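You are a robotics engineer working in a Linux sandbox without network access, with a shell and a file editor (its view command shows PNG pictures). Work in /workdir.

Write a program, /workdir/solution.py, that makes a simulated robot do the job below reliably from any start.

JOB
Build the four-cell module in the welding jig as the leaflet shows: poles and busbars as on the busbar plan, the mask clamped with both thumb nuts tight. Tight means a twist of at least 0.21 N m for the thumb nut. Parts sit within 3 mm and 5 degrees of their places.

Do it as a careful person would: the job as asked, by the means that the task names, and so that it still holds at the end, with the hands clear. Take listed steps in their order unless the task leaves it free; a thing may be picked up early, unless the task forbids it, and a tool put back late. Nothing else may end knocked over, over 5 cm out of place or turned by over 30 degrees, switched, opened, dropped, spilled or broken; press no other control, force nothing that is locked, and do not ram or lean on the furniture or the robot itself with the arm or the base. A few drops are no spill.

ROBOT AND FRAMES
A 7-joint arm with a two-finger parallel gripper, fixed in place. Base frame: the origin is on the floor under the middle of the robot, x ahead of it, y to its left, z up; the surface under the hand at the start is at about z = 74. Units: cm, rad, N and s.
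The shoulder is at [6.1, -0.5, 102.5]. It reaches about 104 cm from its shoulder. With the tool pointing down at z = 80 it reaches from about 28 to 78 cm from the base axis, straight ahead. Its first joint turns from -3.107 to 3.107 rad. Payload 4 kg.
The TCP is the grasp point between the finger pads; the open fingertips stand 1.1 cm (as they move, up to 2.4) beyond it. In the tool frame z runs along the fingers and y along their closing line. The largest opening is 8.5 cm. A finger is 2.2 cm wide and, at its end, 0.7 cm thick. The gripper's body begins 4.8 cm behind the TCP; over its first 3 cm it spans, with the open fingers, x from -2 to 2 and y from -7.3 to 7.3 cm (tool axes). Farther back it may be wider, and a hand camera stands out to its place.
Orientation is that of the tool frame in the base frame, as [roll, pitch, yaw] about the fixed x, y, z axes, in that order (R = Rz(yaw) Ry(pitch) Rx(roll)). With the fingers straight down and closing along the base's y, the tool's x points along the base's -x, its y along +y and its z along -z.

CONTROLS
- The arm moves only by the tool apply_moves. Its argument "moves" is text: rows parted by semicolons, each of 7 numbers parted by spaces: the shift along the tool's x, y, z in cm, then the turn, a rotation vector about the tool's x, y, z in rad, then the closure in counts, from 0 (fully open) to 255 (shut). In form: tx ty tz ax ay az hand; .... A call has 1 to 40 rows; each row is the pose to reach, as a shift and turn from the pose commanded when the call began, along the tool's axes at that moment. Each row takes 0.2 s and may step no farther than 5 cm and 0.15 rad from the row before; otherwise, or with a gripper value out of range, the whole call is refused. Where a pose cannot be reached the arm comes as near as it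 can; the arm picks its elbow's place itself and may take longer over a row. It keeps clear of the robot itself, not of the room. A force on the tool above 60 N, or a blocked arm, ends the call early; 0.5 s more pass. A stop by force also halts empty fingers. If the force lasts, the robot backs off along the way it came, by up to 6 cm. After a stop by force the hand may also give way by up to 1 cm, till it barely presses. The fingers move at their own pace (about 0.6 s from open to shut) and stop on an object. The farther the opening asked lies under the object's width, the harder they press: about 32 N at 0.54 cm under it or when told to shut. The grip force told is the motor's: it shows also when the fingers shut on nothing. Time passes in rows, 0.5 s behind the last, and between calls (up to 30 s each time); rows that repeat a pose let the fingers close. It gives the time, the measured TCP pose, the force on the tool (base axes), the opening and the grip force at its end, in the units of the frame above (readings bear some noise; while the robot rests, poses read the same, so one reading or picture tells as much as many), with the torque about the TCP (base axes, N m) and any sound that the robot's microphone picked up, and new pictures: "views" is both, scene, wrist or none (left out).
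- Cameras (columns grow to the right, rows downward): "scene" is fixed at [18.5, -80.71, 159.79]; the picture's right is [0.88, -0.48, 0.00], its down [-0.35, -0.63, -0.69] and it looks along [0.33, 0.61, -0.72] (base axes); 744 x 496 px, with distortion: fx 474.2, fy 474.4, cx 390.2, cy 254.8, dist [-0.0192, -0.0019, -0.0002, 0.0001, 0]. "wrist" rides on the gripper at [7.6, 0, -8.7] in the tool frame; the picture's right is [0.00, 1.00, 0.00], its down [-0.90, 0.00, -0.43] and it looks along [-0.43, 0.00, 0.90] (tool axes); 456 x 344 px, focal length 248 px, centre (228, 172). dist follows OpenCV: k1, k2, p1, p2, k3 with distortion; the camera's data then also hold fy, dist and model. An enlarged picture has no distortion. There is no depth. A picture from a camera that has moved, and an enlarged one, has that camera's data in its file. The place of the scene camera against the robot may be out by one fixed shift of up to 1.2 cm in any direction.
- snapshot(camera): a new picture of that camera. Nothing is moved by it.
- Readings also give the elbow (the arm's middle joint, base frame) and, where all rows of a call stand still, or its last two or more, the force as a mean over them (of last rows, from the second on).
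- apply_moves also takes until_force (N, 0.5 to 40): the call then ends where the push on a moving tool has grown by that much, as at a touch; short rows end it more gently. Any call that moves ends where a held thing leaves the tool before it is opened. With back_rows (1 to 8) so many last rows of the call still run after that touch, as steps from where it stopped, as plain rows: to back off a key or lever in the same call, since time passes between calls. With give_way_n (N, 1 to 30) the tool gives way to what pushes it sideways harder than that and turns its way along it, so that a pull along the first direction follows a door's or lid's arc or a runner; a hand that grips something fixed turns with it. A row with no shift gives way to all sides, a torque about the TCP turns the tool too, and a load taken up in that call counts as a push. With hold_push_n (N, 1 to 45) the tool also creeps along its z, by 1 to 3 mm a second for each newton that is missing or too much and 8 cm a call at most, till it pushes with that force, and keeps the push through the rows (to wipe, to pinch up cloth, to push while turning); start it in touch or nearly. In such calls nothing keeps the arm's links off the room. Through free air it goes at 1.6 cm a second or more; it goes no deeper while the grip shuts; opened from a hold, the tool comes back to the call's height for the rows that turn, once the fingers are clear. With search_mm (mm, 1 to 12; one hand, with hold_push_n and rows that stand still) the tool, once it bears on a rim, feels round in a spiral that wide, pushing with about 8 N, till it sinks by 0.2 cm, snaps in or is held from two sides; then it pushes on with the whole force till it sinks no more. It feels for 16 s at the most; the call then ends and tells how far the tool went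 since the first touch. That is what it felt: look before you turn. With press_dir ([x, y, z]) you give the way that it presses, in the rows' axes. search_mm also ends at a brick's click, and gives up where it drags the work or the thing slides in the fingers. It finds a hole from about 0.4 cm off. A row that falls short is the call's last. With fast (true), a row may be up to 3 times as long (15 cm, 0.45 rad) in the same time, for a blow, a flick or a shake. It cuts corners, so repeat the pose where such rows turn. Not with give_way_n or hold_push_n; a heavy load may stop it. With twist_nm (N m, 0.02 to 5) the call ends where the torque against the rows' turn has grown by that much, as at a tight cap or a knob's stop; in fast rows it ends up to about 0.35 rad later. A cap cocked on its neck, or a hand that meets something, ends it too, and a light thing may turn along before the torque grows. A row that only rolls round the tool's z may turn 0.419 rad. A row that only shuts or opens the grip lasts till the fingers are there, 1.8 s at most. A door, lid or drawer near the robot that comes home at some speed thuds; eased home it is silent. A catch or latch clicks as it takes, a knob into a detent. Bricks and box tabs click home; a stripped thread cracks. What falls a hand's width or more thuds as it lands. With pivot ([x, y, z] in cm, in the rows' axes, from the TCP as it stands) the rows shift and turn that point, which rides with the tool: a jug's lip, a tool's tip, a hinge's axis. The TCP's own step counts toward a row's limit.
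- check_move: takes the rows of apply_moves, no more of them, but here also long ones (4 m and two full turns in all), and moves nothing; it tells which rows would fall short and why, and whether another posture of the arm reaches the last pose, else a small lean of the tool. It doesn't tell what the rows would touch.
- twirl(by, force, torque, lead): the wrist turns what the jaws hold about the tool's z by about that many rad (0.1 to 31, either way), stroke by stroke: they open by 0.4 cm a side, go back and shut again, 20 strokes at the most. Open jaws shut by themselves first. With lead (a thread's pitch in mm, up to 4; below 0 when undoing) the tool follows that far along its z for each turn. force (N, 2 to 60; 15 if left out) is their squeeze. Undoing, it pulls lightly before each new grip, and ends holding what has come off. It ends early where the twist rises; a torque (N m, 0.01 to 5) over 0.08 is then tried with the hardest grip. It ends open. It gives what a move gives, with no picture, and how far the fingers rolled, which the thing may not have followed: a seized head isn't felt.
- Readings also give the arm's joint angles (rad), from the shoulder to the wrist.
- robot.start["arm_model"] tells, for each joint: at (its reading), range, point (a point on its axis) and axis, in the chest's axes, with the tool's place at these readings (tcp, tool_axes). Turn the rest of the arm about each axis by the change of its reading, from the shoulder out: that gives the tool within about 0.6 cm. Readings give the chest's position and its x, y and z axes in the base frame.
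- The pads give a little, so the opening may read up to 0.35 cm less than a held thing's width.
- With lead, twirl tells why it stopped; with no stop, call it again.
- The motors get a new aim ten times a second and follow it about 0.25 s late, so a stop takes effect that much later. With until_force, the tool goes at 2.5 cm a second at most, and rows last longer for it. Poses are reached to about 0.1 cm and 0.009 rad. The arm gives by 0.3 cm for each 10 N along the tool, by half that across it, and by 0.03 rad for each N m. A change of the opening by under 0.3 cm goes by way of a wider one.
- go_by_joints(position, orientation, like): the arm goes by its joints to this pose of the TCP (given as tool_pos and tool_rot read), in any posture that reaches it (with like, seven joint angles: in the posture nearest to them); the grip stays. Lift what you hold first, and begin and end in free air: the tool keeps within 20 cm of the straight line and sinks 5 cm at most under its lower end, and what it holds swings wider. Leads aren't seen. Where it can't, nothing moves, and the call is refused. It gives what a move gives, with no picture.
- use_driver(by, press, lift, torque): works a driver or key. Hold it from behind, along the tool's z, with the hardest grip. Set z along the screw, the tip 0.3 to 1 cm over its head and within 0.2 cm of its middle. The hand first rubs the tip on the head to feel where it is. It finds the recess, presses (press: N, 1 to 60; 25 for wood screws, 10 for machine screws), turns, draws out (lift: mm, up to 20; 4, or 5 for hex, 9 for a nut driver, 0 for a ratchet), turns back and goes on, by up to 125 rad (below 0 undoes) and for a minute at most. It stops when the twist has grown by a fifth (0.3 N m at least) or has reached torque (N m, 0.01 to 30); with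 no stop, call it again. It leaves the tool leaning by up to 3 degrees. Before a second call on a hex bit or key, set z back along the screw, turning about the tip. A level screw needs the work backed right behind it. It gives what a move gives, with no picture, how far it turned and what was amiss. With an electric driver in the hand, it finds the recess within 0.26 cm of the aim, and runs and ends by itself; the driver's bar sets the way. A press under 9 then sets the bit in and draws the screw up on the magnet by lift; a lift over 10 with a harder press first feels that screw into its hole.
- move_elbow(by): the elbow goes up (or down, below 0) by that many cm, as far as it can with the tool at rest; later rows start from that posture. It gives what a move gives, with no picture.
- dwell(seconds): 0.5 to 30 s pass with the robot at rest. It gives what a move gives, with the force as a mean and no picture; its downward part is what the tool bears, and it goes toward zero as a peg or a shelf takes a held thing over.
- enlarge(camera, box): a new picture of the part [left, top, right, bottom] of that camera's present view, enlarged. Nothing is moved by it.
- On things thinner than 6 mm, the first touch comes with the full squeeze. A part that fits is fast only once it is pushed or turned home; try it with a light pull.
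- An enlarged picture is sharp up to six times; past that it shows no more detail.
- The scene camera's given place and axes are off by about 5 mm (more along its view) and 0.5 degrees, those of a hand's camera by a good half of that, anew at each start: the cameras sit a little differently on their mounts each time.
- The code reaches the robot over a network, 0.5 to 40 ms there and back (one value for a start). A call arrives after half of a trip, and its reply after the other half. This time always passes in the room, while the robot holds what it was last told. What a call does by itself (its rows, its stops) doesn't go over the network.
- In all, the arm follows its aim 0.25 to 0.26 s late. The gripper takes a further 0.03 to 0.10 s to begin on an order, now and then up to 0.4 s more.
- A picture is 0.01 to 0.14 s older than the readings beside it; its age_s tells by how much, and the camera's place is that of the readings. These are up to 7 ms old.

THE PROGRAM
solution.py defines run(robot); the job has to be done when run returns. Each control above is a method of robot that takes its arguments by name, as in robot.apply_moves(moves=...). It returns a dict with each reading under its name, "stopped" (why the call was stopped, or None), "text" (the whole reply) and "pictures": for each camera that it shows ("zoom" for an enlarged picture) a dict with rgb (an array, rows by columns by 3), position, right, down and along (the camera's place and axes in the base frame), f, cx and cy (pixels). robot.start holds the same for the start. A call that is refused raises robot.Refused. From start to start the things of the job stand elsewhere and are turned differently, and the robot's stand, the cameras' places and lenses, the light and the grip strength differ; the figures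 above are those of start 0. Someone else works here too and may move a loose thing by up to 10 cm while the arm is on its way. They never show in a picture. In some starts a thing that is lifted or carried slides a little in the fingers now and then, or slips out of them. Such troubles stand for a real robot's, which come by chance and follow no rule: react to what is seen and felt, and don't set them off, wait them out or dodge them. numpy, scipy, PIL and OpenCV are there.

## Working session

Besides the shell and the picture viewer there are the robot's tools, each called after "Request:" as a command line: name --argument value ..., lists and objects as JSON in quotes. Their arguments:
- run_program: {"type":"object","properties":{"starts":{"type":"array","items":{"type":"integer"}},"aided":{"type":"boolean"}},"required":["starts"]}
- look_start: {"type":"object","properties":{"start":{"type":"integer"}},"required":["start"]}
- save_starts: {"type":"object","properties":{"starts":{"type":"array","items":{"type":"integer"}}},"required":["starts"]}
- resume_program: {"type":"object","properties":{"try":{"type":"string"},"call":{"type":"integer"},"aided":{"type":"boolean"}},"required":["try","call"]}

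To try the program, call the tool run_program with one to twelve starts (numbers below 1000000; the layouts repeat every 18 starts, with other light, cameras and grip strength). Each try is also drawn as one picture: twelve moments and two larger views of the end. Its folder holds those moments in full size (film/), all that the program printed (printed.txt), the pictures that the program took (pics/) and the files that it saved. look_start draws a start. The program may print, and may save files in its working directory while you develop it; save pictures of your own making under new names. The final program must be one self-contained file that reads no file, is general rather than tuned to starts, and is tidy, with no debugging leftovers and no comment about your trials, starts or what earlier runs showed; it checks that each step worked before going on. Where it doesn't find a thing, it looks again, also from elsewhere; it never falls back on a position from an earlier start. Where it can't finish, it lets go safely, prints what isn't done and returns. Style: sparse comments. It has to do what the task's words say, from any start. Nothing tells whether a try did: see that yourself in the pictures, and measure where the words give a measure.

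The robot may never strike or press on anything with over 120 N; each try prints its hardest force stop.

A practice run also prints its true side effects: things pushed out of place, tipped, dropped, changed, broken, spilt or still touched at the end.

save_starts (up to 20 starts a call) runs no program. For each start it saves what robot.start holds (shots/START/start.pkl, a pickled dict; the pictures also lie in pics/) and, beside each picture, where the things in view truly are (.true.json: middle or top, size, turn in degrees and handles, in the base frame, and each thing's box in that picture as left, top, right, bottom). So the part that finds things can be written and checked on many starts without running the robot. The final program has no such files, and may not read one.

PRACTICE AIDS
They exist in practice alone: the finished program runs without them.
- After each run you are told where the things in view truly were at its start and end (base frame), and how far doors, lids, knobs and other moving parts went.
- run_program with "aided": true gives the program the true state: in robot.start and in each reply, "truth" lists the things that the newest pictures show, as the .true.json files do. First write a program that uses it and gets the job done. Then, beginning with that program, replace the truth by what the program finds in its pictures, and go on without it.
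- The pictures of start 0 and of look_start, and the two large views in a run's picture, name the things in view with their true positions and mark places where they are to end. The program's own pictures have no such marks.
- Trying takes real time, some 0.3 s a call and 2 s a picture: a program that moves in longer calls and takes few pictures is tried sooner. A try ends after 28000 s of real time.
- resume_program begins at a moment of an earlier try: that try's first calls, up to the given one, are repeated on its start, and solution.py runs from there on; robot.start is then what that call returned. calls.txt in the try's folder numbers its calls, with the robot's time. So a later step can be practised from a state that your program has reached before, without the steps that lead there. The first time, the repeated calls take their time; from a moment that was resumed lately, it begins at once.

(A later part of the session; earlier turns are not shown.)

```bash
cd /workdir/dev; cat c_vision.py d_shapes.py
```

```text
# ---------------------------------------------------------------- pictures and shapes

class View:
    """One wrist picture. `fix` is the camera's true pose against the one it reports."""

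    fix = np.eye(4)
    gain = np.ones(3)

    def __init__(self, picture, opening):
        self.rgb = picture["rgb"]
        self.f = picture["f"]
        self.centre = np.array([picture["cx"], picture["cy"]]) - 0.5
        self.size = np.array(self.rgb.shape[1::-1])
        self.reported = pose(picture["position"], axes(picture["along"], np.array(picture["down"])))
        self.tool = self.reported @ inv(CAMERA_MOUNT)
        self.opening = opening
        self.cache = {}

    @property
    def pose(self):
        return self.reported @ View.fix

    @property
    def eye(self):
        return self.pose[:3, 3]

    def project(self, points):
        local = apply(inv(self.pose), points)
        depth = np.maximum(local[..., 2], 1e-3)
        return local[..., :2] / depth[..., None] * self.f + self.centre, depth

    def rays(self, pixels):
        flat = (np.asarray(pixels, float) - self.centre) / self.f
        return unit(np.concatenate([flat, np.ones_like(flat[..., :1])], -1)) @ self.pose[:3, :3].T

    def on_level(self, pixels, height):
        rays = self.rays(pixels)
        return self.eye + rays * ((height - self.eye[2]) / np.minimum(rays[..., 2], -1e-3))[..., None]

    def inside(self, pixels, border=2):
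        return np.all((pixels >= border) & (pixels <= self.size - 1 - border), axis=-1)

    def smooth(self):
        if "smooth" not in self.cache:
            self.cache["smooth"] = cv2.GaussianBlur(16 * np.sqrt(self.rgb.astype(np.float32) + 4), (0, 0), 0.7)
        return self.cache["smooth"]


def sample(image, pixels):
    """Bilinear values of an image at an array of pixel positions."""
    flat = pixels.reshape(-1, 2).astype(np.float32)
    padded = np.zeros((-(-max(len(flat), 1) // 256) * 256, 2), np.float32)
    padded[:len(flat)] = flat
    values = cv2.remap(image, padded.reshape(-1, 256, 2), None, cv2.INTER_LINEAR, borderMode=cv2.BORDER_REPLICATE)
    return values.reshape((-1,) + image.shape[2:])[:len(flat)].reshape(pixels.shape[:-1] + image.shape[2:])


class Shape:
    """A thing's edges, its solid blocks and its coloured faces, in its own frame."""

    def __init__(self, name, step=0.4):
        self.name, self.step = name, step
        self.rows, self.blocks, self.spots = [], [], []

    def add(self, points, tangents, a, b, radius, weight, side=0):
        count = len(points)
        columns = [np.broadcast_to(v, (count, 3)) for v in (points, tangents, a, b)]
        self.rows.append(np.hstack(columns + [np.tile([radius, weight, side], (count, 1))]))

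    def spread(self, p, q, margin):
        p, q = np.asarray(p, float), np.asarray(q, float)
        length = np.linalg.norm(q - p)
        count = max(1, int(length / self.step + 0.37))
        marks = margin + (np.arange(count) + 0.5) / count * (length - 2 * margin)
        return p + marks[:, None] * unit(q - p), unit(q - p)

    def line(self, p, q, a, b=None, radius=0.0, weight=1.0):
        """An edge between faces with normals a and b, or a painted line on face a."""
        self.add(*self.spread(p, q, radius), a, a if b is None else b, radius, weight)

    def ring(self, centre, radius, normal=EZ, wall=0, count=12, weight=1.0):
        """A circle on a face: the rim of a boss (wall 1), of a hole (-1) or a painted one."""
        out = np.array([heading(2 * PI * (i + 0.5) / count) for i in range(count)])
        self.add(centre + radius * out, np.cross(EZ, out), normal, wall * out if wall else normal, 0, weight)

    def sides(self, p, q, radius, weight=1.0):
        """The two outlines of a round bar."""
        for side in (1, -1):
            self.add(*self.spread(p, q, 0), EZ, EZ, radius, weight, side)

    def block(self, low, high, round_=False):
        low, high = np.minimum(low, high), np.maximum(low, high)
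        self.blocks.append(np.r_[(low + high) / 2, (high - low) / 2, round_])

    def box(self, low, high, radius=0.0, weight=1.0, bottom=True):
        self.block(low, high)
        corners = np.sort([low, high], axis=0)
        for k, i, j in itertools.product(range(3), (0, 1), (0, 1)):
            m, n = (k + 1) % 3, (k + 2) % 3
            p = corners[0].copy()
            p[m], p[n] = corners[i, m], corners[j, n]
            q = p.copy()
            q[k] = corners[1, k]
            a, b = np.eye(3)[m] * (2 * i - 1), np.eye(3)[n] * (2 * j - 1)
            if bottom or min(a[2], b[2]) > -1:
                self.line(p, q, a, b, radius, weight)

    def rod(self, x, y, low, high, radius, weight=1.0, cap=1.0):
        self.block([x - radius, y - radius, low], [x + radius, y + radius, high], True)
        if weight:
            self.sides([x, y, low], [x, y, high], radius, weight)
        if cap:
            self.ring(np.array([x, y, high]), radius, EZ, 1, weight=cap)

    def paint(self, colour, low, high, normal, step=0.6):
        ranges = [a + (np.arange(n) + 0.5) / n * (b - a)
                  for a, b in zip(low, high) for n in [max(1, round(abs(b - a) / step))]]
        points = np.array(list(itertools.product(*ranges)))
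        self.spots.append(np.hstack([points, np.tile(np.r_[normal, colour], (len(points), 1))]))

    def done(self):
        self.rows = np.vstack(self.rows) if self.rows else np.zeros((0, 15))
        self.spots = np.vstack(self.spots) if self.spots else np.zeros((0, 7))
        self.blocks = np.array(self.blocks)
        self.halves = self.blocks[:, 3:6] * (1 - self.blocks[:, 6:] * [0.18, 0.18, 0])
        self.low = (self.blocks[:, :3] - self.blocks[:, 3:6]).min(0)
        self.high = (self.blocks[:, :3] + self.blocks[:, 3:6]).max(0)
        self.middle = (self.low + self.high) / 2
        self.radius = np.linalg.norm(self.high - self.low) / 2
        return self


class Body:
    """A shape at a pose: in the base frame, or in the tool frame while it is held."""

    def __init__(self, shape, T, held=False):
        self.shape, self.T, self.held = shape, T, held
        self.score = 0.0

    def seen_from(self, view):
        return view.tool @ self.T if self.held else self.T

    @property
    def middle(self):
        return apply(self.T, self.shape.middle)


def clearance(shape, poses, bodies, cap=3.0):
    """For each pose of the shape, its gap to the nearest of the bodies (below zero where they overlap)."""
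    poses = np.reshape(poses, (-1, 4, 4))
    result = np.full(len(poses), float(cap))
    halves = shape.halves
    middles = poses[:, :3, :3] @ shape.middle + poses[:, :3, 3]
    for body in bodies:
        spans = np.linalg.norm(middles - body.middle, axis=1)
        near = np.flatnonzero(spans < shape.radius + body.shape.radius + cap)
        if not len(near):
            continue
        local = inv(body.T) @ poses[near]
        centres = shape.blocks[:, :3] @ local[:, :3, :3].transpose(0, 2, 1) + local[:, None, :3, 3]
        extents = halves @ np.abs(local[:, :3, :3]).transpose(0, 2, 1)
        apart = centres[:, :, None] - body.shape.blocks[:, :3]
        gaps = (np.abs(apart) - extents[:, :, None] - body.shape.halves).max(3)
        p, i, k = np.nonzero(gaps < cap)
        R, t, a, b = local[p, :3, :3], apart[p, i, k], body.shape.halves[k], halves[i]
        Q = np.abs(R)
        faces = np.abs(np.einsum("ni,nij->nj", t, R)) - np.einsum("ni,nij->nj", a, Q) - b
        one, two = [1, 2, 0], [2, 0, 1]
        edges = (np.abs(t[:, two, None] * R[:, one] - t[:, one, None] * R[:, two])
                 - a[:, one, None] * Q[:, two] - a[:, two, None] * Q[:, one]
                 - b[:, None, one] * Q[:, :, two] - b[:, None, two] * Q[:, :, one])
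        edges = np.where(Q < 0.999, edges / np.sqrt(np.maximum(1 - Q * Q, 1e-6)), -np.inf)
        np.minimum.at(result, near[p], np.maximum(gaps[p, i, k], np.maximum(faces.max(1), edges.max((1, 2)))))
    return result


def lowest(shape, T):
    return np.min(apply(T, shape.blocks[:, :3])[:, 2] - shape.blocks[:, 3:6] @ np.abs(T[2, :3]))


def blocked(points, eye, shape, T, grow):
    """Which points the shape hides from the eye."""
    back = inv(T)
    start, end = apply(back, points), apply(back, eye)
    hidden = np.zeros(len(points), bool)
    way = end - start
    share = np.clip(np.sum((shape.middle - start) * way, 1) / np.sum(way * way, 1), 0, 1)
    near = np.linalg.norm(start + share[:, None] * way - shape.middle, axis=1) < shape.radius + abs(grow) * 2
    if not near.any():
        return hidden
    way = way[near]
    skip = (0.04 + 2.5 * max(grow, 0)) / np.linalg.norm(way, axis=1)[:, None]
    way = np.where(np.abs(way) < 1e-9, 1e-9, way)[:, None]
    start = start[near, None] - shape.blocks[:, :3]
    half = np.maximum(shape.blocks[:, 3:6] + grow, 1e-3)
    a, b = (-half - start) / way, (half - start) / way
    enter, leave = np.minimum(a, b).max(2), np.maximum(a, b).min(2)
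    rods = shape.blocks[:, 6] > 0
    if rods.any():
        s, w = start[:, rods, :2], way[..., :2]
        ww = np.sum(w * w, 2)
        mid = -np.sum(s * w, 2) / ww
        spare = mid ** 2 - (np.sum(s * s, 2) - half[rods, 0] ** 2) / ww
        chord = np.where(spare > 0, np.sqrt(np.abs(spare)), -1)
        enter[:, rods] = np.maximum(enter[:, rods], mid - chord)
        leave[:, rods] = np.minimum(leave[:, rods], mid + chord)
    hidden[near] = np.any(np.minimum(leave, 1) > np.maximum(enter, skip), axis=1)
    return hidden


def in_sight(points, view, others, own=None):
    """Which points lie in the picture and are hidden neither by the hand nor by the other bodies."""
    pixels, depth = view.project(points)
    clear = view.inside(pixels) & (depth > 2)
    screens = [(hand_shape(view.opening), view.tool, 0.05)]
    screens += [(body.shape, body.seen_from(view), -0.02 if body is own else 0.04) for body in others
                if body.shape is not TABLE]
    for shape, T, grow in screens:
        if clear.any():
            clear[clear] = ~blocked(points[clear], view.eye, shape, T, grow)
    return clear


def outline(shape, T, eye):
    """The shape's edge points as seen from the eye, in its own frame: points, tangents and weights."""
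    rows = shape.rows
    points, tangents, a, b = rows[:, 0:3], rows[:, 3:6], rows[:, 6:9], rows[:, 9:12]
    radius, weight, side = rows[:, 12:13], rows[:, 13], rows[:, 14:15]
    sight = unit(apply(inv(T), eye) - points)
    front_a, front_b = np.sum(a * sight, 1), np.sum(b * sight, 1)
    across = np.cross(tangents, sight)
    slant = np.linalg.norm(across, axis=1)
    across = unit(across)
    painted = np.sum(a * b, 1) > 0.99
    crease = (front_a > 0) & (front_b > 0) & ~painted
    out = np.where(crease[:, None], unit(a + b), across * np.sign(np.sum(across * (a + b), 1))[:, None])
    moved = np.where(side != 0, points + radius * side * across, points + radius * (out - a - b))
    shows = (side[:, 0] != 0) | (np.maximum(front_a, front_b) > 0.15)
    return moved, tangents, weight * shows * (slant > 0.2) * np.where(crease, 0.3, 1.0)


class Edges:
    """The steps in a picture that lie near a body's predicted edges."""

    def __init__(self, body, view, scene, reach):
        self.body, self.view = body, view
        T = body.seen_from(view)
        points, tangents, weight = outline(body.shape, T, view.eye)
        keep = weight > 0
        keep[keep] = in_sight(apply(T, points[keep]), view, [b for b in scene if b is not body] + [body], body)
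        self.index = np.flatnonzero(keep)
        self.points, self.weight = points[keep], weight[keep]
        self.count = len(self.points)
        if not self.count:
            return
        pixels, depth = view.project(apply(T, self.points))
        along = unit(view.project(apply(T, self.points + 0.01 * tangents[keep]))[0] - pixels)
        self.pixels, self.normal, self.scale = pixels, along[:, ::-1] * [1, -1], depth / view.f
        span = int(np.clip(reach / self.scale.min(), 2, 45)) + 2
        offsets = np.arange(-span, span + 1.0)
        grid = pixels[:, None] + offsets[:, None] * self.normal[:, None]
        profile = sum(sample(view.smooth(), grid + s * along[:, None]) for s in (-1.5, 0, 1.5)) / 3
        slope = np.linalg.norm(profile[:, 2:] - profile[:, :-2], axis=2) / 2
        left, mid, right = slope[:, :-2], slope[:, 1:-1], slope[:, 2:]
        place = offsets[2:-2] + 0.5 * (left - right) / np.minimum(left - 2 * mid + right, -1e-6)
        peak = (mid > left) & (mid >= right) & (mid > 2.0) & view.inside(grid[:, 2:-2], 1)
        peak &= np.abs(place) <= np.maximum(reach / self.scale, 2)[:, None]
        strength = np.where(peak, mid, 0)
        best = np.argsort(-strength, axis=1)[:, :4]
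        self.strength, self.place = (np.take_along_axis(v, best, 1) for v in (strength, place))
        self.trust = np.sqrt(self.strength / (self.strength[:, :1] + 1e-6)) * np.minimum(self.strength / 6, 1)

    def misses(self, tolerance):
        """World points, their distances (cm) from the likeliest steps, and how far these count."""
        world = apply(self.body.seen_from(self.view), self.points)
        moved = np.sum((self.view.project(world)[0] - self.pixels) * self.normal, 1)
        miss = (moved[:, None] - self.place) * self.scale[:, None]
        width = np.maximum(tolerance, 0.6 * self.scale)[:, None]
        liking = self.trust / (1 + (miss / width) ** 2)
        pick = np.argmax(liking, 1)[:, None]
        miss, liking = (np.take_along_axis(v, pick, 1)[:, 0] for v in (miss, liking))
        return world, miss, liking

    def pull(self, world):
        """Change of the miss for a shift of each world point."""
        camera = self.view.pose
        local = apply(inv(camera), world)
        tilt = -np.sum(self.normal * local[:, :2], 1) / local[:, 2]
        return np.column_stack([self.normal, tilt]) @ camera[:3, :3].T


FREE = np.array([2.0, 2.0, 2.0, 0.5, 0.5, 0.5])
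LEVEL = np.array([2.0, 2.0, 0.05, 0.001, 0.001, 0.5])
MOUNT = np.array([0.3, 0.3, 0.3, 0.006, 0.006, 0.006])


def offset(T, origin, about):
    return np.r_[apply(T, about) - apply(origin, about), rotvec(T[:3, :3] @ origin[:3, :3].T)]


def fit(bodies, views, scene=(), reaches=(0.5, 0.25, 0.12), slack=FREE, anchors=None, calibrate=False):
    """Moves the bodies (and, to calibrate, the camera) till their edges lie on those in the pictures.

    `slack` is how far each of a pose's six numbers may be expected to lie from the anchor pose.
    Each body's score becomes the share of its edges that were found.
    """
    anchors = anchors or [body.T.copy() for body in bodies]
    size = 6 * len(bodies) + 6
    stiffness = np.r_[np.tile(slack, len(bodies)), MOUNT if calibrate else np.full(6, 1e-7)] ** -2.0
    found = []
    for reach in reaches:
        found = [(i, Edges(body, view, scene, reach)) for i, body in enumerate(bodies) for view in views]
        found = [(i, edges) for i, edges in found if edges.count]
        for tolerance in reach * np.array([0.7, 0.45, 0.3, 0.25]):
            drift = [offset(body.T, anchor, body.shape.middle) for body, anchor in zip(bodies, anchors)]
            drift.append(offset(View.fix, np.eye(4), np.zeros(3)) * calibrate)
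            H, g = np.diag(stiffness), stiffness * np.concatenate(drift)
            for i, edges in found:
                world, miss, liking = edges.misses(tolerance)
                pull, body, view = edges.pull(world), bodies[i], edges.view
                frame = view.tool[:3, :3] if body.held else np.eye(3)
                lever = world - apply(body.seen_from(view), body.shape.middle)
                J = np.zeros((edges.count, size))
                J[:, 6 * i:6 * i + 6] = np.hstack([pull @ frame, np.cross(lever, pull) @ frame])
                frame = view.reported[:3, :3]
                J[:, -6:] = -np.hstack([pull @ frame, np.cross(world - view.eye, pull) @ frame])
                weight = edges.weight * liking ** 2 / (0.06 ** 2 + edges.scale ** 2)
                H += J.T @ (J * weight[:, None])
                g += J.T @ (weight * miss)
            step = -np.linalg.solve(H, g).reshape(-1, 6)
            for body, change in zip(bodies, step):
                body.T = shifted(turned(body.T, change[3:], body.middle), change[:3])
            if calibrate:
                View.fix = pose(View.fix[:3, 3] + step[-1, :3], rot(step[-1, 3:]) @ View.fix[:3, :3])
    for i, body in enumerate(bodies):
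        mine = [edges for j, edges in found if j == i]
        body.evidence = sum(edges.weight.sum() for edges in mine)
        body.score = sum(edges.weight @ edges.misses(0.06)[2] for edges in mine) / (body.evidence + 3)
    return found



# ---------------------------------------------------------------- the things

GREEN, BLUE, RED, BLACK, CREAM, ORANGE, METAL, BRASS, COPPER, WHITE, HOLE, DARK, OPEN = range(13)
CELL_SEATS = (4.62, 1.54, -1.54, -4.62)
PLATE_SEATS = (7.22, -7.22)
SLOT_SEATS = (3.08, 0.0, -3.08)
POST_SEATS = (10.76, -10.76)
POLE_ROW = 1.6
WALL_TOP, STACK_TOP, BOSS_TOP, PIN_TOP, STUD_TOP = 4.44, 11.0, 11.4, 12.0, 14.95


@functools.cache
def gripper_shape(opening, whole):
    s = Shape("hand")
    tip, y = tip_reach(opening), opening / 2
    for k in (1, -1):
        s.block([-1.1, k * y, tip - 3.8], [1.1, k * (y + 0.7), tip])
        s.block([-0.8, k * y, tip - 3.8], [0.8, k * (y + 1.4), tip - 0.7])
        s.block([-1.6, k * (y + 0.2), tip - 7], [1.6, k * (y + 3.0), tip - 3.8])
    span = 6.3 + 0.14 * opening
    s.block([-2, -span, -9.6], [2, span, -4.8])
    if whole:
        s.block([-3.8, -4.2, -20], [3.8, 4.2, -7.8])
        s.block([-5.7, -1.6, -12.4], [-3.7, 1.6, -8.5])
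        s.block([3.7, -1.5, -13.3], [9.8, 1.5, -8.2])
        s.block([0, -4.6, -17.3], [7.7, 4.6, -13.3])
        s.block([-4.8, -4.8, -36], [4.8, 4.8, -20])
    return s.done()


def hand_shape(opening, whole=False):
    """The fingers and the palm; the whole hand also has the camera and the wrist."""
    return gripper_shape(round(float(opening), 1), whole)


def plain_shape(name, low, high):
    s = Shape(name)
    s.block(low, high)
    return s.done()


def jig_shape():
    s = Shape("jig", 0.5)
    s.box([-6.7, -13.4, -1.2], [5.0, 13.4, 0], 0.05, 0.5, bottom=False)
    s.paint(METAL, [-6, 10, 0], [4.5, 13, 0], EZ, 1.5)
    s.paint(METAL, [-6, -13, 0], [4.5, -10, 0], EZ, 1.5)
    s.paint(METAL, [-1.5, -7, 0], [1.5, 7, 0], EZ, 1.5)
    for x in (-6.34, -4.39):
        s.line([x, -6.16, 0], [x, 6.16, 0], EZ, weight=0.5)
    for y in (-6.16, 6.16):
        s.line([-6.34, y, 0], [-4.39, y, 0], EZ, weight=0.5)
    for k, y in enumerate(CELL_SEATS):
        s.paint(BLACK if k % 2 else RED, [-6.1, y - 1.3, 0], [-4.6, y + 1.3, 0], EZ)
    for k in (1, -1):
        s.block([k * 3.17, -9.43, 0], [k * 3.97, 9.43, WALL_TOP])
        s.block([-3.17, k * 8.49, 0], [3.17, k * 9.43, WALL_TOP])
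        s.paint(CREAM, [k * 3.5, -9, WALL_TOP], [k * 3.5, 9, WALL_TOP], EZ, 1)
        s.paint(CREAM, [-3, k * 8.96, WALL_TOP], [3, k * 8.96, WALL_TOP], EZ, 1)
        s.line([k * 3.97, -9.43, WALL_TOP], [k * 3.97, 9.43, WALL_TOP], EZ, k * EX, 0.1)
        s.line([-3.97, k * 9.43, WALL_TOP], [3.97, k * 9.43, WALL_TOP], EZ, k * EY, 0.1)
        s.line([-3.17, k * 8.49, WALL_TOP], [3.17, k * 8.49, WALL_TOP], EZ, -k * EY, 0.1)
        for m in (1, -1):
            s.line([k * 3.97, m * 9.43, 0], [k * 3.97, m * 9.43, WALL_TOP], k * EX, m * EY, 0.1)
            s.line([k * 3.17, m * 5.95, WALL_TOP], [k * 3.17, m * 8.49, WALL_TOP], EZ, -k * EX, 0.1)
            for near, far in ((0.22, 2.86), (3.3, 5.95)):
                s.block([k * 2.77, m * near, 0], [k * 3.17, m * far, WALL_TOP])
                s.line([k * 2.77, m * near, WALL_TOP], [k * 2.77, m * far, WALL_TOP], EZ, -k * EX, 0.08)
                s.line([k * 2.77, m * near, 0], [k * 2.77, m * near, WALL_TOP], -k * EX, -m * EY, 0.06, 0.5)
                s.line([k * 2.77, m * far, 0], [k * 2.77, m * far, WALL_TOP], -k * EX, m * EY, 0.06, 0.5)
        s.rod(0, k * POST_SEATS[0], 0, 12.5, 0.88, 0.7)
        s.rod(0, k * POST_SEATS[0], 12.5, STUD_TOP, 0.375)
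    return s.done()


def rack_shape():
    s = Shape("rack", 1.0)
    s.box([-10.98, -11.48, -0.8], [10.98, 11.48, 0], 0.15, bottom=False)
    s.paint(METAL, [-10.5, -11, 0], [10.5, 11, 0], EZ, 2.5)
    pockets = [(-6, y, 1.42) for y in (-7.5, -2.5, 2.5, 7.5)] + [(6, y, 1.27) for y in (3.5, 8.5)]
    for x, y, half in pockets + [(6, y, 0.2) for y in (-1.3, -5.1, -8.9)]:
        for k in (1, -1):
            s.box([x - 2.38, y + k * half, 0], [x + 2.38, y + k * (half + 0.5), 2.2], 0.05, 0.2, bottom=False)
    return s.done()


PEDESTALS = ((-4, 7.5), (-4, 0), (-4, -7.5), (-9, 7.5), (-9, 0))


def tray_shape():
    s = Shape("tray", 1.0)
    s.box([-13.48, -12.48, -0.8], [13.48, 12.48, 0], 0.15, bottom=False)
    s.paint(METAL, [-13, -12, 0], [13, 12, 0], EZ, 2.5)
    for x, y in PEDESTALS:
        s.block([x - 0.7, y - 1.8, 0], [x + 0.7, y + 1.8, 1.0])
    return s.done()


def sign_shape(name, width, height):
    """A board that leans back by 30 degrees: x runs up its face from the lower edge, z out of it."""
    s = Shape(name, 1.2)
    y = width / 2
    s.block([0, -y, -8], [height, y, 0])
    s.line([0, -y, 0], [0, y, 0], EZ, -EX)
    s.paint(WHITE, [0.6, -y, 0], [0.6, y, 0], EZ, 3)
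    s.paint(GREEN, [-1.2, -y, 1.2], [-1.2, y, 1.2], EZ, 3)
    for k in (1, -1):
        s.line([0, k * y, 0], [height, k * y, 0], EZ, k * EY)
        s.paint(WHITE, [0, k * (y - 0.6), 0], [height, k * (y - 0.6), 0], EZ, 2)
        s.paint(GREEN, [-1, k * (y + 1.2), 0], [7, k * (y + 1.2), 0], EZ, 0.8)
    return s.done()


def upright_shape(name, thickness, width, height, colour, radius):
    s = Shape(name)
    x, y = thickness / 2, width / 2
    s.box([-x, -y, 0], [x, y, height], radius)
    for k in (1, -1):
        s.paint(colour, [k * x, 0.2 - y, 0.2], [k * x, y - 0.2, height - 0.2], k * EX, 1.8)
        if thickness > 1:
            s.paint(colour, [0.2 - x, k * y, 0.2], [x - 0.2, k * y, height - 2], k * EY, 1.3)
            s.rod(0, k * POLE_ROW, height, BOSS_TOP, 0.54, 0, 0.5)
            s.rod(0, k * POLE_ROW, BOSS_TOP, PIN_TOP, 0.25, 0.5, 0)
    return s


def cell_shape():
    s = upright_shape("cell", 2.7, 5.4, STACK_TOP, BLUE, 0.17)
    s.line([-1.23, 0.48, STACK_TOP], [1.23, 0.48, STACK_TOP], EZ)
    s.paint(BLUE, [-1.1, -2.5, 0], [1.1, 2.5, 0], -EZ, 1.3)
    for k in (1, -1):
        s.paint(RED, [k * 0.9, 0.6, STACK_TOP], [k * 0.9, 2.5, STACK_TOP], EZ)
    s.paint(RED, [-0.7, 2.7, 9.7], [0.7, 2.7, 10.5], EY)
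    return s.done()


def plate_shape():
    s = upright_shape("end plate", 2.4, 6.2, STACK_TOP, BLACK, 0.12)
    s.paint(BLACK, [-1, -2.9, 0], [1, 2.9, 0], -EZ, 1.3)
    s.paint(BLACK, [-1, -0.8, STACK_TOP], [1, 0.8, STACK_TOP], EZ, 0.9)
    for k, normal in itertools.product((1, -1), (EZ, EX, -EX)):
        s.paint(BRASS, [0, k * POLE_ROW - 0.3, 11.35], [0, k * POLE_ROW + 0.3, 11.35], normal, 0.3)
    return s.done()


def separator_shape():
    s = upright_shape("separator", 0.3, 6.2, 9.8, CREAM, 0.03)
    s.paint(CREAM, [0, -3, 9.8], [0, 3, 9.8], EZ, 1.5)
    for k in (1, -1):
        s.paint(CREAM, [0, k * 3.1, 4.5], [0, k * 3.1, 9.6], k * EY, 1.7)
    return s.done()


def pole_places():
    return [np.array([x, y, 0]) for x in CELL_SEATS + PLATE_SEATS for y in (POLE_ROW, -POLE_ROW)]


def cover_shape():
    s = Shape("cover")
    s.box([-8.4, -2.7, 0], [8.4, 2.7, 0.4], 0.02)
    for z, normal in ((0.4, EZ), (0, -EZ)):
        for place in pole_places():
            s.ring(place + z * EZ, 0.65, normal, -1, 8)
        s.paint(ORANGE, [-8.4, -0.6, z], [8.4, 0.6, z], normal, 0.8)
        for y in (-2.45, 2.45):
            s.paint(ORANGE, [-8.4, y, z], [8.4, y, z], normal, 1.5)
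    return s.done()


def mask_shape():
    s = Shape("mask")
    s.box([-12.2, -2.7, 1.3], [12.2, 2.7, 1.9], 0.02)
    s.block([-7.8, -2.15, 0], [7.8, 2.15, 1.3])
    for place in pole_places():
        s.ring(place + 1.9 * EZ, 0.4, EZ, -1, 8)
        s.paint(HOLE, place + 1.9 * EZ, place + 1.9 * EZ, EZ)
    for x in POST_SEATS:
        s.ring(np.array([x, 0, 1.9]), 0.43, EZ, -1, 10)
    for k in (1, -1):
        s.paint(METAL, [0, -0.8, 1.9], [k * 9.6, 0.8, 1.9], EZ, 1.6)
        s.paint(METAL, [k * 8.5, -2.7, 1.9], [k * 12.2, 2.7, 1.9], EZ, 2.4)
    return s.done()


def busbar_shape(name, length, span, colour, sleeve):
    s = Shape(name, 0.25)
    s.box([-length / 2, -0.9, 0], [length / 2, 0.9, 0.15], 0.02)
    s.block([-0.445, -0.9, 0.15], [0.445, 0.9, 1.1])
    for k in (1, -1):
        for z, normal in ((0.15, EZ), (0, -EZ)):
            s.ring(np.array([k * span, 0, z]), 0.36, normal, -1, 10)
            for y in (-0.62, 0.62):
                s.paint(colour, [k * 0.6, y, z], [k * length / 2, y, z], normal, 0.5)
        s.line([k * 0.445, -0.9, 1.13], [k * 0.445, 0.9, 1.13], EZ, k * EX, 0.44)
        s.paint(sleeve, [k * 0.445, -0.8, 0.3], [k * 0.445, 0.8, 0.8], k * EX, 0.4)
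        arch = [(0.445, 0.15), (0.445, 0.69), (0.36, 0.95), (0.15, 1.11), (-0.15, 1.11), (-0.36, 0.95),
                (-0.445, 0.69), (-0.445, 0.15)]
        for (x0, z0), (x1, z1) in zip(arch, arch[1:]):
            s.line([x0, k * 0.9, z0], [x1, k * 0.9, z1], k * EY, unit([z1 - z0, 0, x0 - x1]), weight=0.7)
    s.paint(sleeve, [-0.3, -0.8, 1.1], [0.3, 0.8, 1.1], EZ, 0.35)
    return s.done()


def nut_shape():
    s = Shape("thumb nut", 0.3)
    s.rod(0, 0, 0, 1.68, 1.36, 1, 0)
    for z, normal in ((1.68, EZ), (0, -EZ)):
        s.ring(z * EZ, 1.31, normal, 1, 24)
        s.ring(z * EZ, 0.42, normal, -1, 12)
        for k in range(8):
            s.paint(BRASS, 0.9 * heading(k * PI / 4) + z * EZ, 0.9 * heading(k * PI / 4) + z * EZ, normal)
    for k in range(8):
        out = heading(k * PI / 4)
        s.paint(BRASS, 1.36 * out + 0.85 * EZ, 1.36 * out + 0.85 * EZ, out)
    return s.done()


TABLE, DOT = plain_shape("table", [-100, -120, -20], [100, 120, 0]), plain_shape("dot", [-0.01] * 3, [0.01] * 3)
JIG, RACK, TRAY = jig_shape(), rack_shape(), tray_shape()
LEAFLET, PLAN = sign_shape("leaflet", 42, 30), sign_shape("plan", 30, 21.2)
CELL, PLATE, SEPARATOR = cell_shape(), plate_shape(), separator_shape()
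COVER, MASK, NUT = cover_shape(), mask_shape(), nut_shape()
LINK = busbar_shape("link busbar", 4.68, 1.54, METAL, METAL)
RED_BAR = busbar_shape("red end busbar", 4.15, 1.3, COPPER, RED)
BLACK_BAR = busbar_shape("black end busbar", 4.15, 1.3, COPPER, DARK)
```

```bash
cd /workdir/dev; cat e_find.py f_bench.py
```

```text
# ---------------------------------------------------------------- finding things

TABLE_COLOUR = np.array([81.5, 118, 100])
GOOD_FIT = 0.42
HALF_TURN = pose(rotation=rot(PI * EZ))
UPRIGHT, ON_FACE, ON_EDGE, LEANING = (rot(v) for v in (0 * EZ, PI / 2 * EY, PI / 2 * EX, -PI / 3 * EY))
ROLLED = [UPRIGHT, rot(0.75 * EX), ON_EDGE, rot(PI * EX)]

# How to look for a shape: the colour at its middle, the ways it may rest, the heights above the table that it
# may rest at, and the steps of the search in place and in yaw.
Look = collections.namedtuple("Look", "colour rests levels step yaw_step")
LOOKS = {
    JIG: Look(None, [UPRIGHT], (0,), 2, 0.15),
    RACK: Look(METAL, [UPRIGHT], (0,), 2, 0.1),
    TRAY: Look(METAL, [UPRIGHT], (0,), 2, 0.1),
    LEAFLET: Look(None, [LEANING], (-3.6,), 1.6, 0.08),
    PLAN: Look(None, [LEANING], (-3.6,), 1.6, 0.1),
    CELL: Look(BLUE, [UPRIGHT, ON_FACE, ON_EDGE], (0, 1), 1, 0.26),
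    PLATE: Look(BLACK, [UPRIGHT, ON_FACE, ON_EDGE], (0, 1), 1, 0.26),
    SEPARATOR: Look(CREAM, [UPRIGHT, ON_FACE], (0, 0.8), 1, 0.2),
    COVER: Look(ORANGE, [UPRIGHT], (0.4, 1.8), 1, 0.1),
    MASK: Look(METAL, [UPRIGHT], (0.6,), 1, 0.07),
    NUT: Look(BRASS, ROLLED[:3], (0, 0.8), 0.7, 0.5),
    LINK: Look(METAL, ROLLED, (0, 0.8, 1.8), 0.5, 0.26),
    RED_BAR: Look(COPPER, ROLLED, (0, 0.8, 1.8), 0.5, 0.26),
    BLACK_BAR: Look(COPPER, ROLLED, (0, 0.8, 1.8), 0.5, 0.26),
}


def balance(views):
    """Takes the green of the table as the reference for all colours."""
    pixels = np.vstack([view.rgb[::4, ::4].reshape(-1, 3) for view in views]).astype(float)
    red, green, blue = pixels.T
    table = (green > 1.2 * red) & (green > 1.05 * blue) & (green > 40)
    if table.sum() < 500:
        raise Trouble("the table is not in sight")
    View.gain = TABLE_COLOUR / np.median(pixels[table], axis=0)


def ramp(value, zero, one):
    return np.clip((value - zero) / (one - zero), 0, 1)


def colour_maps(view):
    """For each colour how well each pixel matches it; the layer OPEN tells where the hand is not in the way."""
    if "colours" not in view.cache:
        rgb = (cv2.GaussianBlur(view.rgb, (0, 0), 0.5) * View.gain).astype(np.float32)
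        light = rgb.max(2)
        warm, cool = (np.log((rgb[..., k] + 8) / (rgb[..., 1] + 8)) for k in (0, 2))
        grey = ramp(np.abs(warm), 0.16, 0.08)
        glare = ramp(view.rgb[..., 0].astype(np.float32), 205, 235)
        maps = [None] * (OPEN + 1)
        maps[GREEN] = ramp(warm, -0.15, -0.25) * ramp(cool, 0.06, -0.02)
        maps[BLUE] = ramp(cool, 0.08, 0.2) * ramp(warm, -0.15, -0.3)
        maps[RED] = ramp(warm, 0.22, 0.4) * ramp(cool / np.maximum(warm, 0.1), -0.6, -0.35)
        maps[BLACK] = ramp(light, 100, 55) * ramp(warm, -0.27, -0.16) * ramp(warm, 0.45, 0.25) * ramp(cool, 0.2, 0.1)
        maps[CREAM] = grey * ramp(cool, -0.025, -0.055) * ramp(cool, -0.26, -0.18) * ramp(light, 40, 65)
        maps[ORANGE] = ramp(warm, 0.25, 0.4) * ramp(cool, -0.15, -0.3)
        maps[METAL] = grey * ramp(np.abs(cool), 0.12, 0.06) * ramp(light, 45, 80)
        maps[BRASS] = ramp(cool, -0.2, -0.36) * ramp(warm, -0.25, -0.1) * ramp(warm / np.minimum(cool, -0.1), -0.75, -0.5)
        maps[BRASS] = np.maximum(maps[BRASS], 0.5 * glare * ramp(warm, 0.2, 0.1))
        maps[COPPER] = np.maximum(ramp(warm, 0.08, 0.2) * ramp(cool, -0.03, -0.12), 0.8 * glare * ramp(cool, 0.08, 0.02))
        maps[WHITE] = grey * ramp(np.abs(cool + 0.03), 0.16, 0.1) * ramp(light, 90, 130)
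        maps[HOLE] = ramp(light / cv2.dilate(light, np.ones((7, 7), np.uint8)), 0.85, 0.6)
        maps[DARK] = ramp(light, 150, 90) * ramp(np.abs(warm), 0.3, 0.2)
        grid = np.stack(np.meshgrid(*(np.arange(2, n, 4.0) for n in view.size)), -1)
        far = view.eye + 30 * view.rays(grid.reshape(-1, 2))
        free = ~blocked(far, view.eye, hand_shape(view.opening), view.tool, 0.1).reshape(grid.shape[:2])
        maps[OPEN] = cv2.resize(free.astype(np.float32), tuple(view.size), interpolation=cv2.INTER_NEAREST)
        view.cache["colours"] = np.round(255 * np.stack(maps)).astype(np.uint8).reshape(len(maps), -1)
    return view.cache["colours"]


def edge_maps(view, blur):
    """The picture's edges as doubled-angle vectors, spread by so many pixels."""
    if "edges" not in view.cache:
        dx, dy = (cv2.Sobel(view.smooth(), cv2.CV_32F, k, 1 - k, scale=1 / 8) for k in (1, 0))
        doubled = np.sum(dx * dx - dy * dy, 2) + 2j * np.sum(dx * dy, 2)
        strength = np.sqrt(np.abs(doubled)).astype(np.float32)
        angle = np.angle(doubled) / 2
        grid = np.stack(np.meshgrid(*(np.arange(n) for n in view.size)), -1)
        step = np.stack([np.cos(angle), np.sin(angle)], -1)
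        crest = (strength >= sample(strength, grid + step)) & (strength > sample(strength, grid - step))
        view.cache["edges"] = (crest * ramp(strength, 1.5, 6) * np.exp(2j * angle)).astype(np.complex64)
    if blur not in view.cache:
        pair = view.cache["edges"].view(np.float32).reshape(view.size[1], view.size[0], 2)
        view.cache[blur] = (cv2.GaussianBlur(pair, (0, 0), blur) * (2.5 * blur)).view(np.complex64).ravel()
    return view.cache[blur]


def look_up(view, local):
    """Flat pixel indices of points in the camera's frame, and how far each can be seen."""
    scale = np.float32(view.f) / np.maximum(local[..., 2], 1)
    u, v = (np.floor(local[..., k] * scale + np.float32(view.centre[k] + 0.5)).astype(np.int32) for k in (0, 1))
    inside = (u >= 0) & (u < view.size[0]) & (v >= 0) & (v < view.size[1]) & (local[..., 2] > 3)
    index = (v * view.size[0] + u) * inside
    return index, inside & (colour_maps(view)[OPEN][index] > 0)


def votes(points, views, colour, screens=()):
    """The share of views in which each point shows that colour."""
    total, count = 0, 0.5
    for view in views:
        index, seen = look_up(view, apply(inv(view.pose), points))
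        for body in screens:
            seen[seen] = ~blocked(points[seen], view.eye, body.shape, body.T, 0.0)
        total, count = total + seen * (colour_maps(view)[colour][index] / 255), count + seen
    return total / count


def thinned(rows, count):
    return rows[np.random.default_rng(0).permutation(len(rows))[:count]].astype(np.float32)


def rate(shape, poses, views, spread, count=60):
    """How well the shape, at each of many poses, explains the colours and the edges in the views."""
    spots = thinned(shape.spots, count)
    rows = thinned(shape.rows[(shape.rows[:, 13] >= 0.5) & (shape.rows[:, 14] == 0)], count)
    corners = rows[:, :3] - 0.3 * rows[:, 12:13] * (rows[:, 6:9] + rows[:, 9:12])
    colours = spots[:, 6].astype(int)
    sums = np.zeros((4, len(poses)))
    for view in views:
        local = (inv(view.pose) @ poses).astype(np.float32)
        middle = local[:, :3, :3] @ shape.middle + local[:, :3, 3]
        near = np.all(np.abs(middle[:, :2]) < middle[:, 2:] * view.size / 2 / view.f + shape.radius * 0.6, axis=1)
        if not near.any():
            continue
        R, t = local[near, :3, :3].transpose(0, 2, 1), local[near, None, :3, 3]
        eye = -np.einsum("nij,nj->ni", R, t[:, 0])
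        distance = np.linalg.norm(middle[near], axis=1)[:, None].astype(np.float32)

        def facing(points, normals):
            return (eye @ normals.T - np.sum(points * normals, 1)) / distance

        index, seen = look_up(view, spots[:, :3] @ R + t)
        weight = seen * ramp(facing(spots[:, :3], spots[:, 3:6]), 0.05, 0.4)
        sums[0, near] += np.sum(weight * colour_maps(view)[colours, index], 1) / 255
        sums[1, near] += weight.sum(1)

        points, tangents = corners @ R + t, rows[:, 3:6] @ R
        index, seen = look_up(view, points)
        a, b = facing(corners, rows[:, 6:9]), facing(corners, rows[:, 9:12])
        crease = (np.minimum(a, b) > 0) & (np.sum(rows[:, 6:9] * rows[:, 9:12], 1) < 0.9)
        weight = seen * (np.maximum(a, b) > 0.1) * np.where(crease, np.float32(0.3), np.float32(1))
        along = tangents[..., :2] * points[..., 2:] - points[..., :2] * tangents[..., 2:]
        along = along[..., 0] - 1j * along[..., 1]
        blur = float(np.clip(np.round(spread * view.f / np.median(distance)), 1, 9))
        match = -(edge_maps(view, blur)[index] * along ** 2).real / (np.abs(along) ** 2 + 1e-6)
        sums[2, near] += np.sum(weight * np.clip(match, 0, 1), 1)
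        sums[3, near] += weight.sum(1)
    return sums[0] / (sums[1] + 0.1 * len(spots)), sums[2] / (sums[3] + 0.1 * len(rows))


def merit(shape, poses, views, spread, count=60):
    colour, edges = rate(shape, poses, views, spread, count)
    return colour * (0.15 + edges)


def placed(shape, middles, rotations):
    poses = np.tile(np.eye(4), (len(middles), 1, 1))
    poses[:, :3, :3] = rotations
    poses[:, :3, 3] = middles - poses[:, :3, :3] @ shape.middle
    return poses


def climb(shape, T, views, sizes, rounds=5):
    """Improves a pose by trying random changes of shrinking size."""
    random = np.random.default_rng(1)
    for shrink in 0.68 ** np.arange(rounds):
        change = random.normal(size=(90, 6)) * sizes * shrink
        change[0] = 0
        poses = placed(shape, apply(T, shape.middle) + change[:, :3],
                       Rotation.from_rotvec(change[:, 3:]).as_matrix() @ T[:3, :3])
        scores = merit(shape, poses, views, 0.6 * sizes[0] * shrink ** 0.5, 110)
        best = np.argsort(-scores)[:6]
        T = placed(shape, apply(T, shape.middle) + change[best, :3].mean(0, keepdims=True),
                   rot(change[best, 3:].mean(0)) @ T[:3, :3])[0]
    return T, scores[best].mean()


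def colour_share(body, views, scene):
    """How much of what should be seen of the body shows its colours."""
    spots = body.shape.spots
    total, count = 0.0, 0.5 + 0.02 * len(spots)
    for view in views:
        T = body.seen_from(view)
        points, normals = apply(T, spots[:, :3]), spots[:, 3:6] @ T[:3, :3].T
        weight = ramp(np.sum(unit(view.eye - points) * normals, 1), 0.05, 0.4)
        weight *= in_sight(points, view, [other for other in scene if other is not body])
        index = look_up(view, apply(inv(view.pose), points))[0]
        total += weight @ colour_maps(view)[spots[:, 6].astype(int), index] / 255
        count += weight.sum()
    return total / count


def settle(body, views, scene, reaches=(0.5, 0.25, 0.12), slack=FREE):
    """Fits the body's edges, level if that does as well; its score then also reflects its colours."""
    shape = body.shape
    fit([body], views, scene, reaches, slack)
    if shape in (CELL, JIG) and np.argmax(rate(shape, np.array([body.T, body.T @ HALF_TURN]), views, 0.1, 200)[0]):
        body.T = body.T @ HALF_TURN
        fit([body], views, scene, reaches[1:], slack)
    k = np.argmax(np.abs(body.T[2, :3]))
    tilt = aligning(body.T[:3, k] * np.sign(body.T[2, k]), EZ)
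    if np.linalg.norm(tilt) < min(0.9 / shape.radius, 0.4) and (shape, k) != (SEPARATOR, 2):
        level = Body(shape, turned(body.T, tilt, body.middle))
        tops = [other.T[2, 3] + rise for other in scene if other.shape in (TABLE, JIG, RACK, TRAY)
                for rise in ((0, 1) if other.shape is TRAY else (0,))]
        drop = min([top - lowest(shape, level.T) for top in tops] + [1], key=abs)
        level.T[2, 3] += drop * (abs(drop) < 0.4)
        fit([level], views, [other for other in scene if other is not body], reaches[1:], LEVEL)
        if level.score > body.score - 0.04:
            body.T, body.score = level.T, level.score
    body.score *= colour_share(body, views, scene) ** 0.5


def slid_poses(shape, T, view, square):
    """The likeliest poses, in the tool frame, of a part that may have slid or swung between the pads."""
    pads = (tip_reach(view.opening) - 1) * EZ
    rolls = (0,) if square else np.arange(-3, 4) * 0.08
    swung = [turned(turned(T, roll * EX, pads), pitch * EY, pads) for pitch in np.arange(-12, 13) * 0.06 for roll in rolls]
    shifts = np.array(list(itertools.product(np.arange(-5, 6) * 0.3, [0], np.arange(-3, 12) * 0.3)))
    poses = np.repeat(swung, len(shifts), 0)
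    poses[:, :3, 3] += np.tile(shifts, (len(swung), 1))
    poses = poses[np.argsort(-merit(shape, view.tool @ poses, [view], 0.2, 120))[:200]]
    best = []
    for P in poses:
        if len(best) < 4 and all(np.dot(gap(P, other), (1, 4)) > 0.7 for other in best):
            best.append(P)
    return best


def levelled(T, height=None):
    """The nearest upright pose."""
    position = T[:3, 3] if height is None else [T[0, 3], T[1, 3], height]
    return pose(position, rot(aligning(T[:3, 2], EZ)) @ T[:3, :3])


def seed_poses(shape, views, places, ground, obstacles):
    """Likely poses of the shape, the likeliest first."""
    look = LOOKS[shape]
    parts = [body for body in obstacles if body.shape not in (JIG, RACK, TRAY, LEAFLET, PLAN)]
    seeds = []
    for rest, level in itertools.product(look.rests, look.levels):
        span = 0.7 if rest is LEANING else PI / 2 if rest is UPRIGHT else PI
        yaws = Rotation.from_rotvec(np.arange(-span, span - 0.01, look.yaw_step)[:, None] * EZ).as_matrix()
        height = ground + level + np.abs(rest[2]) @ (shape.high - shape.low) / 2
        middles = np.column_stack([places, np.full(len(places), height)])
        dots = placed(DOT, middles, UPRIGHT)
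        middles = middles[(clearance(DOT, dots, obstacles, 0) > -0.5) & (clearance(DOT, dots, parts, 1) > 0.2)]
        if look.colour is not None:
            around = [0.9 * heading(k * PI / 4) - 0.3 * EZ for k in range(8)] if look.colour == COPPER else [0]
            vote = np.max([votes(middles + step, views, look.colour, parts) for step in around], axis=0)
            keep = np.argsort(-vote)[:4000 if look.colour == METAL else 700]
            middles = middles[keep[vote[keep] > (0.1 if look.colour == BLUE else 0.3)]]
        seeds.append(placed(shape, np.repeat(middles, len(yaws), 0), np.tile(yaws @ rest, (len(middles), 1, 1))))
    seeds = np.concatenate(seeds)
    for count, keep in ((20, 10000), (70, 2500)):
        scores = np.concatenate([merit(shape, part, views, 0.6 * look.step, count)
                                 for part in np.array_split(seeds, len(seeds) // 5000 + 1)])
        seeds = seeds[np.argsort(-scores)[:keep]]
    return seeds[clearance(shape, seeds, obstacles, 0) > -0.5 - 0.5 * look.step]


def overlaps(body, others):
    thickness = np.min(body.shape.high - body.shape.low)
    return any(clearance(body.shape, body.T, [other])[0] < -min(0.5, thickness / 3 if other.shape is body.shape else 1)
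               for other in others)


def seek(shape, count, views, places, ground, scene, good=GOOD_FIT):
    """Up to so many bodies of this shape, with their middles near some of the places (x, y)."""
    step, yaw_step = LOOKS[shape].step, LOOKS[shape].yaw_step
    obstacles = [body for body in scene if body.shape is not TABLE]
    seeds = seed_poses(shape, views, places, ground, obstacles)
    tilt = 0.02 if step > 1 else 0.07
    sizes = np.r_[0.6 * step, 0.6 * step, 0.3, tilt, tilt, 0.5 * yaw_step]
    found, tried = [], []
    while len(found) < count:
        climbed = []
        while len(seeds) and len(climbed) < 10:
            climbed.append(climb(shape, seeds[0], views, sizes))
            middles = seeds[:, :3, :3] @ shape.middle + seeds[:, :3, 3]
            alike = np.abs(np.einsum("nij,ij->nj", seeds[:, :3, :3], seeds[0, :3, :3]))[:, 2 * (shape is NUT):].min(1) > 0.85
            seeds = seeds[(np.linalg.norm(middles - middles[0], axis=1) > 2.2 * step) | ~alike]
        for T, _ in sorted(climbed, key=lambda pair: -pair[1])[:5]:
            tried.append(Body(shape, T))
            settle(tried[-1], views, scene + found, (0.6 * step, 0.3 * step, 0.12))
        tried = [body for body in tried if body.score > good and not overlaps(body, obstacles + found)]
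        if not tried:
            return found and found + seek(shape, count - len(found), views, places, ground, scene + found, good)
        found.append(max(tried, key=lambda body: body.score))
        tried.remove(found[-1])
        seeds = seeds[clearance(shape, seeds, found[-1:], 0) > -0.1]
    return found


# ---------------------------------------------------------------- what stands on the table

TABLE_HEIGHT = 74.0
STOCK = {CELL: 4, PLATE: 2, COVER: 1, SEPARATOR: 3, MASK: 1, NUT: 2, RED_BAR: 1, BLACK_BAR: 1, LINK: 3}
BUSBARS = (RED_BAR, BLACK_BAR, LINK)
BESIDE_JIG = {TRAY: (-3.5, -30.5, -0.4), RACK: (-2.5, 30, -0.4)}


class Bench:
    """The fixtures and the parts, where they were last seen."""

    def __init__(self):
        self.table = Body(TABLE, pose([50, 0, TABLE_HEIGHT]))
        self.jig = self.tray = self.rack = self.border = None
        self.fixtures, self.loose, self.mounted = [self.table], [], []

    @property
    def ground(self):
        return self.table.T[2, 3]

    def scene(self, but=None):
        return [body for body in self.fixtures + self.loose + self.mounted if body is not but]

    def inset(self, places):
        """How far within the table's border each place lies."""
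        sides = unit(np.roll(self.border, -1, 0) - self.border)
        within = places[:, None] - self.border
        return np.min(sides[:, 0] * within[..., 1] - sides[:, 1] * within[..., 0], axis=1)

    def places(self, step, centre=None, radius=None, beyond=1.5):
        """A grid of places on the table, or on the part of it round a centre."""
        low, high = self.border.min(0) - beyond, self.border.max(0) + beyond
        grid = np.stack(np.meshgrid(*(np.arange(a, b, step) for a, b in zip(low, high))), -1).reshape(-1, 2)
        if centre is None:
            centre, radius = np.zeros(2), 93 + beyond
        grid = grid[np.linalg.norm(grid - centre[:2], axis=1) < radius]
        return grid[self.inset(grid) > -beyond]

    def find_fixtures(self, views):
        balance(views)
        grid = np.array(list(itertools.product(range(10, 96), range(-90, 91), [self.ground])))
        green = (votes(grid, views, GREEN) > 0.55).reshape(86, 181).astype(np.uint8)
        green = cv2.morphologyEx(green, cv2.MORPH_OPEN, np.ones((3, 3), np.uint8)).ravel() > 0
        self.border = cv2.convexHull(grid[green, :2].astype(np.float32))[:, 0].astype(float)
        found = seek(JIG, 1, views, self.places(2), self.ground, [], 0.2)
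        if not found:
            raise Trouble("the jig is not in sight")
        self.jig = Body(JIG, levelled(found[0].T, self.ground + 1.2))
        fit([self.jig], views, (), (1, 0.5, 0.25), LEVEL, calibrate=True)
        self.tray, self.rack = (Body(shape, self.jig.T @ pose(place)) for shape, place in BESIDE_JIG.items())
        self.fixtures = [self.table, self.jig, self.tray, self.rack]
        for body in (self.tray, self.rack):
            fit([body], views, self.fixtures, (1.5, 0.7, 0.3), LEVEL)
            if body.score < 0.4:
                for found in seek(body.shape, 1, views, self.places(2), self.ground, self.scene(body), 0.3):
                    body.T = levelled(found.T, self.ground + 0.8)
        fit(self.fixtures[1:], views, self.fixtures, (0.5, 0.25), LEVEL, calibrate=True)
        if self.jig.score < 0.4:
            raise Trouble("the jig is not clearly in sight")
        for shape in (LEAFLET, PLAN):
            places = self.places(LOOKS[shape].step, beyond=20)
            places = places[places[:, 0] > self.jig.T[0, 3] + 10]
            self.fixtures += seek(shape, 1, views, places, self.ground, self.fixtures, 0.3)

    def exposure(self, body, views):
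        """The largest share of the body that one of the views shows."""
        points = apply(body.T, body.shape.spots[:, :3])
        return max(in_sight(points, view, self.scene(body)).mean() for view in views)

    def confirm(self, body, views):
        """Refits the body to fresh views; tells whether it is still there."""
        near = climb(body.shape, body.T, views, np.array([0.6, 0.6, 0.05, 0.02, 0.02, 0.15]))[0]
        tries = [Body(body.shape, T) for T in (body.T.copy(), near)]
        for fresh in tries:
            settle(fresh, views, self.scene(body), slack=np.array([0.5, 0.5, 0.15, 0.06, 0.06, 0.1]))
        fresh = tries[int(tries[1].score > tries[0].score + 0.05)]
        if fresh.score >= GOOD_FIT:
            body.T, body.score = fresh.T, fresh.score
        return fresh.score >= GOOD_FIT

    def review(self, views, bodies):
        """Forgets those of the bodies that the views should show and do not."""
        for body in list(bodies):
            if self.exposure(body, views) > 0.6 and not self.confirm(body, views):
                self.loose.remove(body)

    def missing(self, shape):
        return STOCK[shape] - sum(body.shape is shape for body in self.loose + self.mounted)

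    def find_parts(self, shapes, views, centre=None, radius=None, ground=None):
        """Looks for those parts of these shapes that are not accounted for."""
        for shape in shapes:
            if self.missing(shape) > 0:
                places = self.places(LOOKS[shape].step, centre, radius)
                self.loose += seek(shape, self.missing(shape), views, places, ground or self.ground, self.scene())
```

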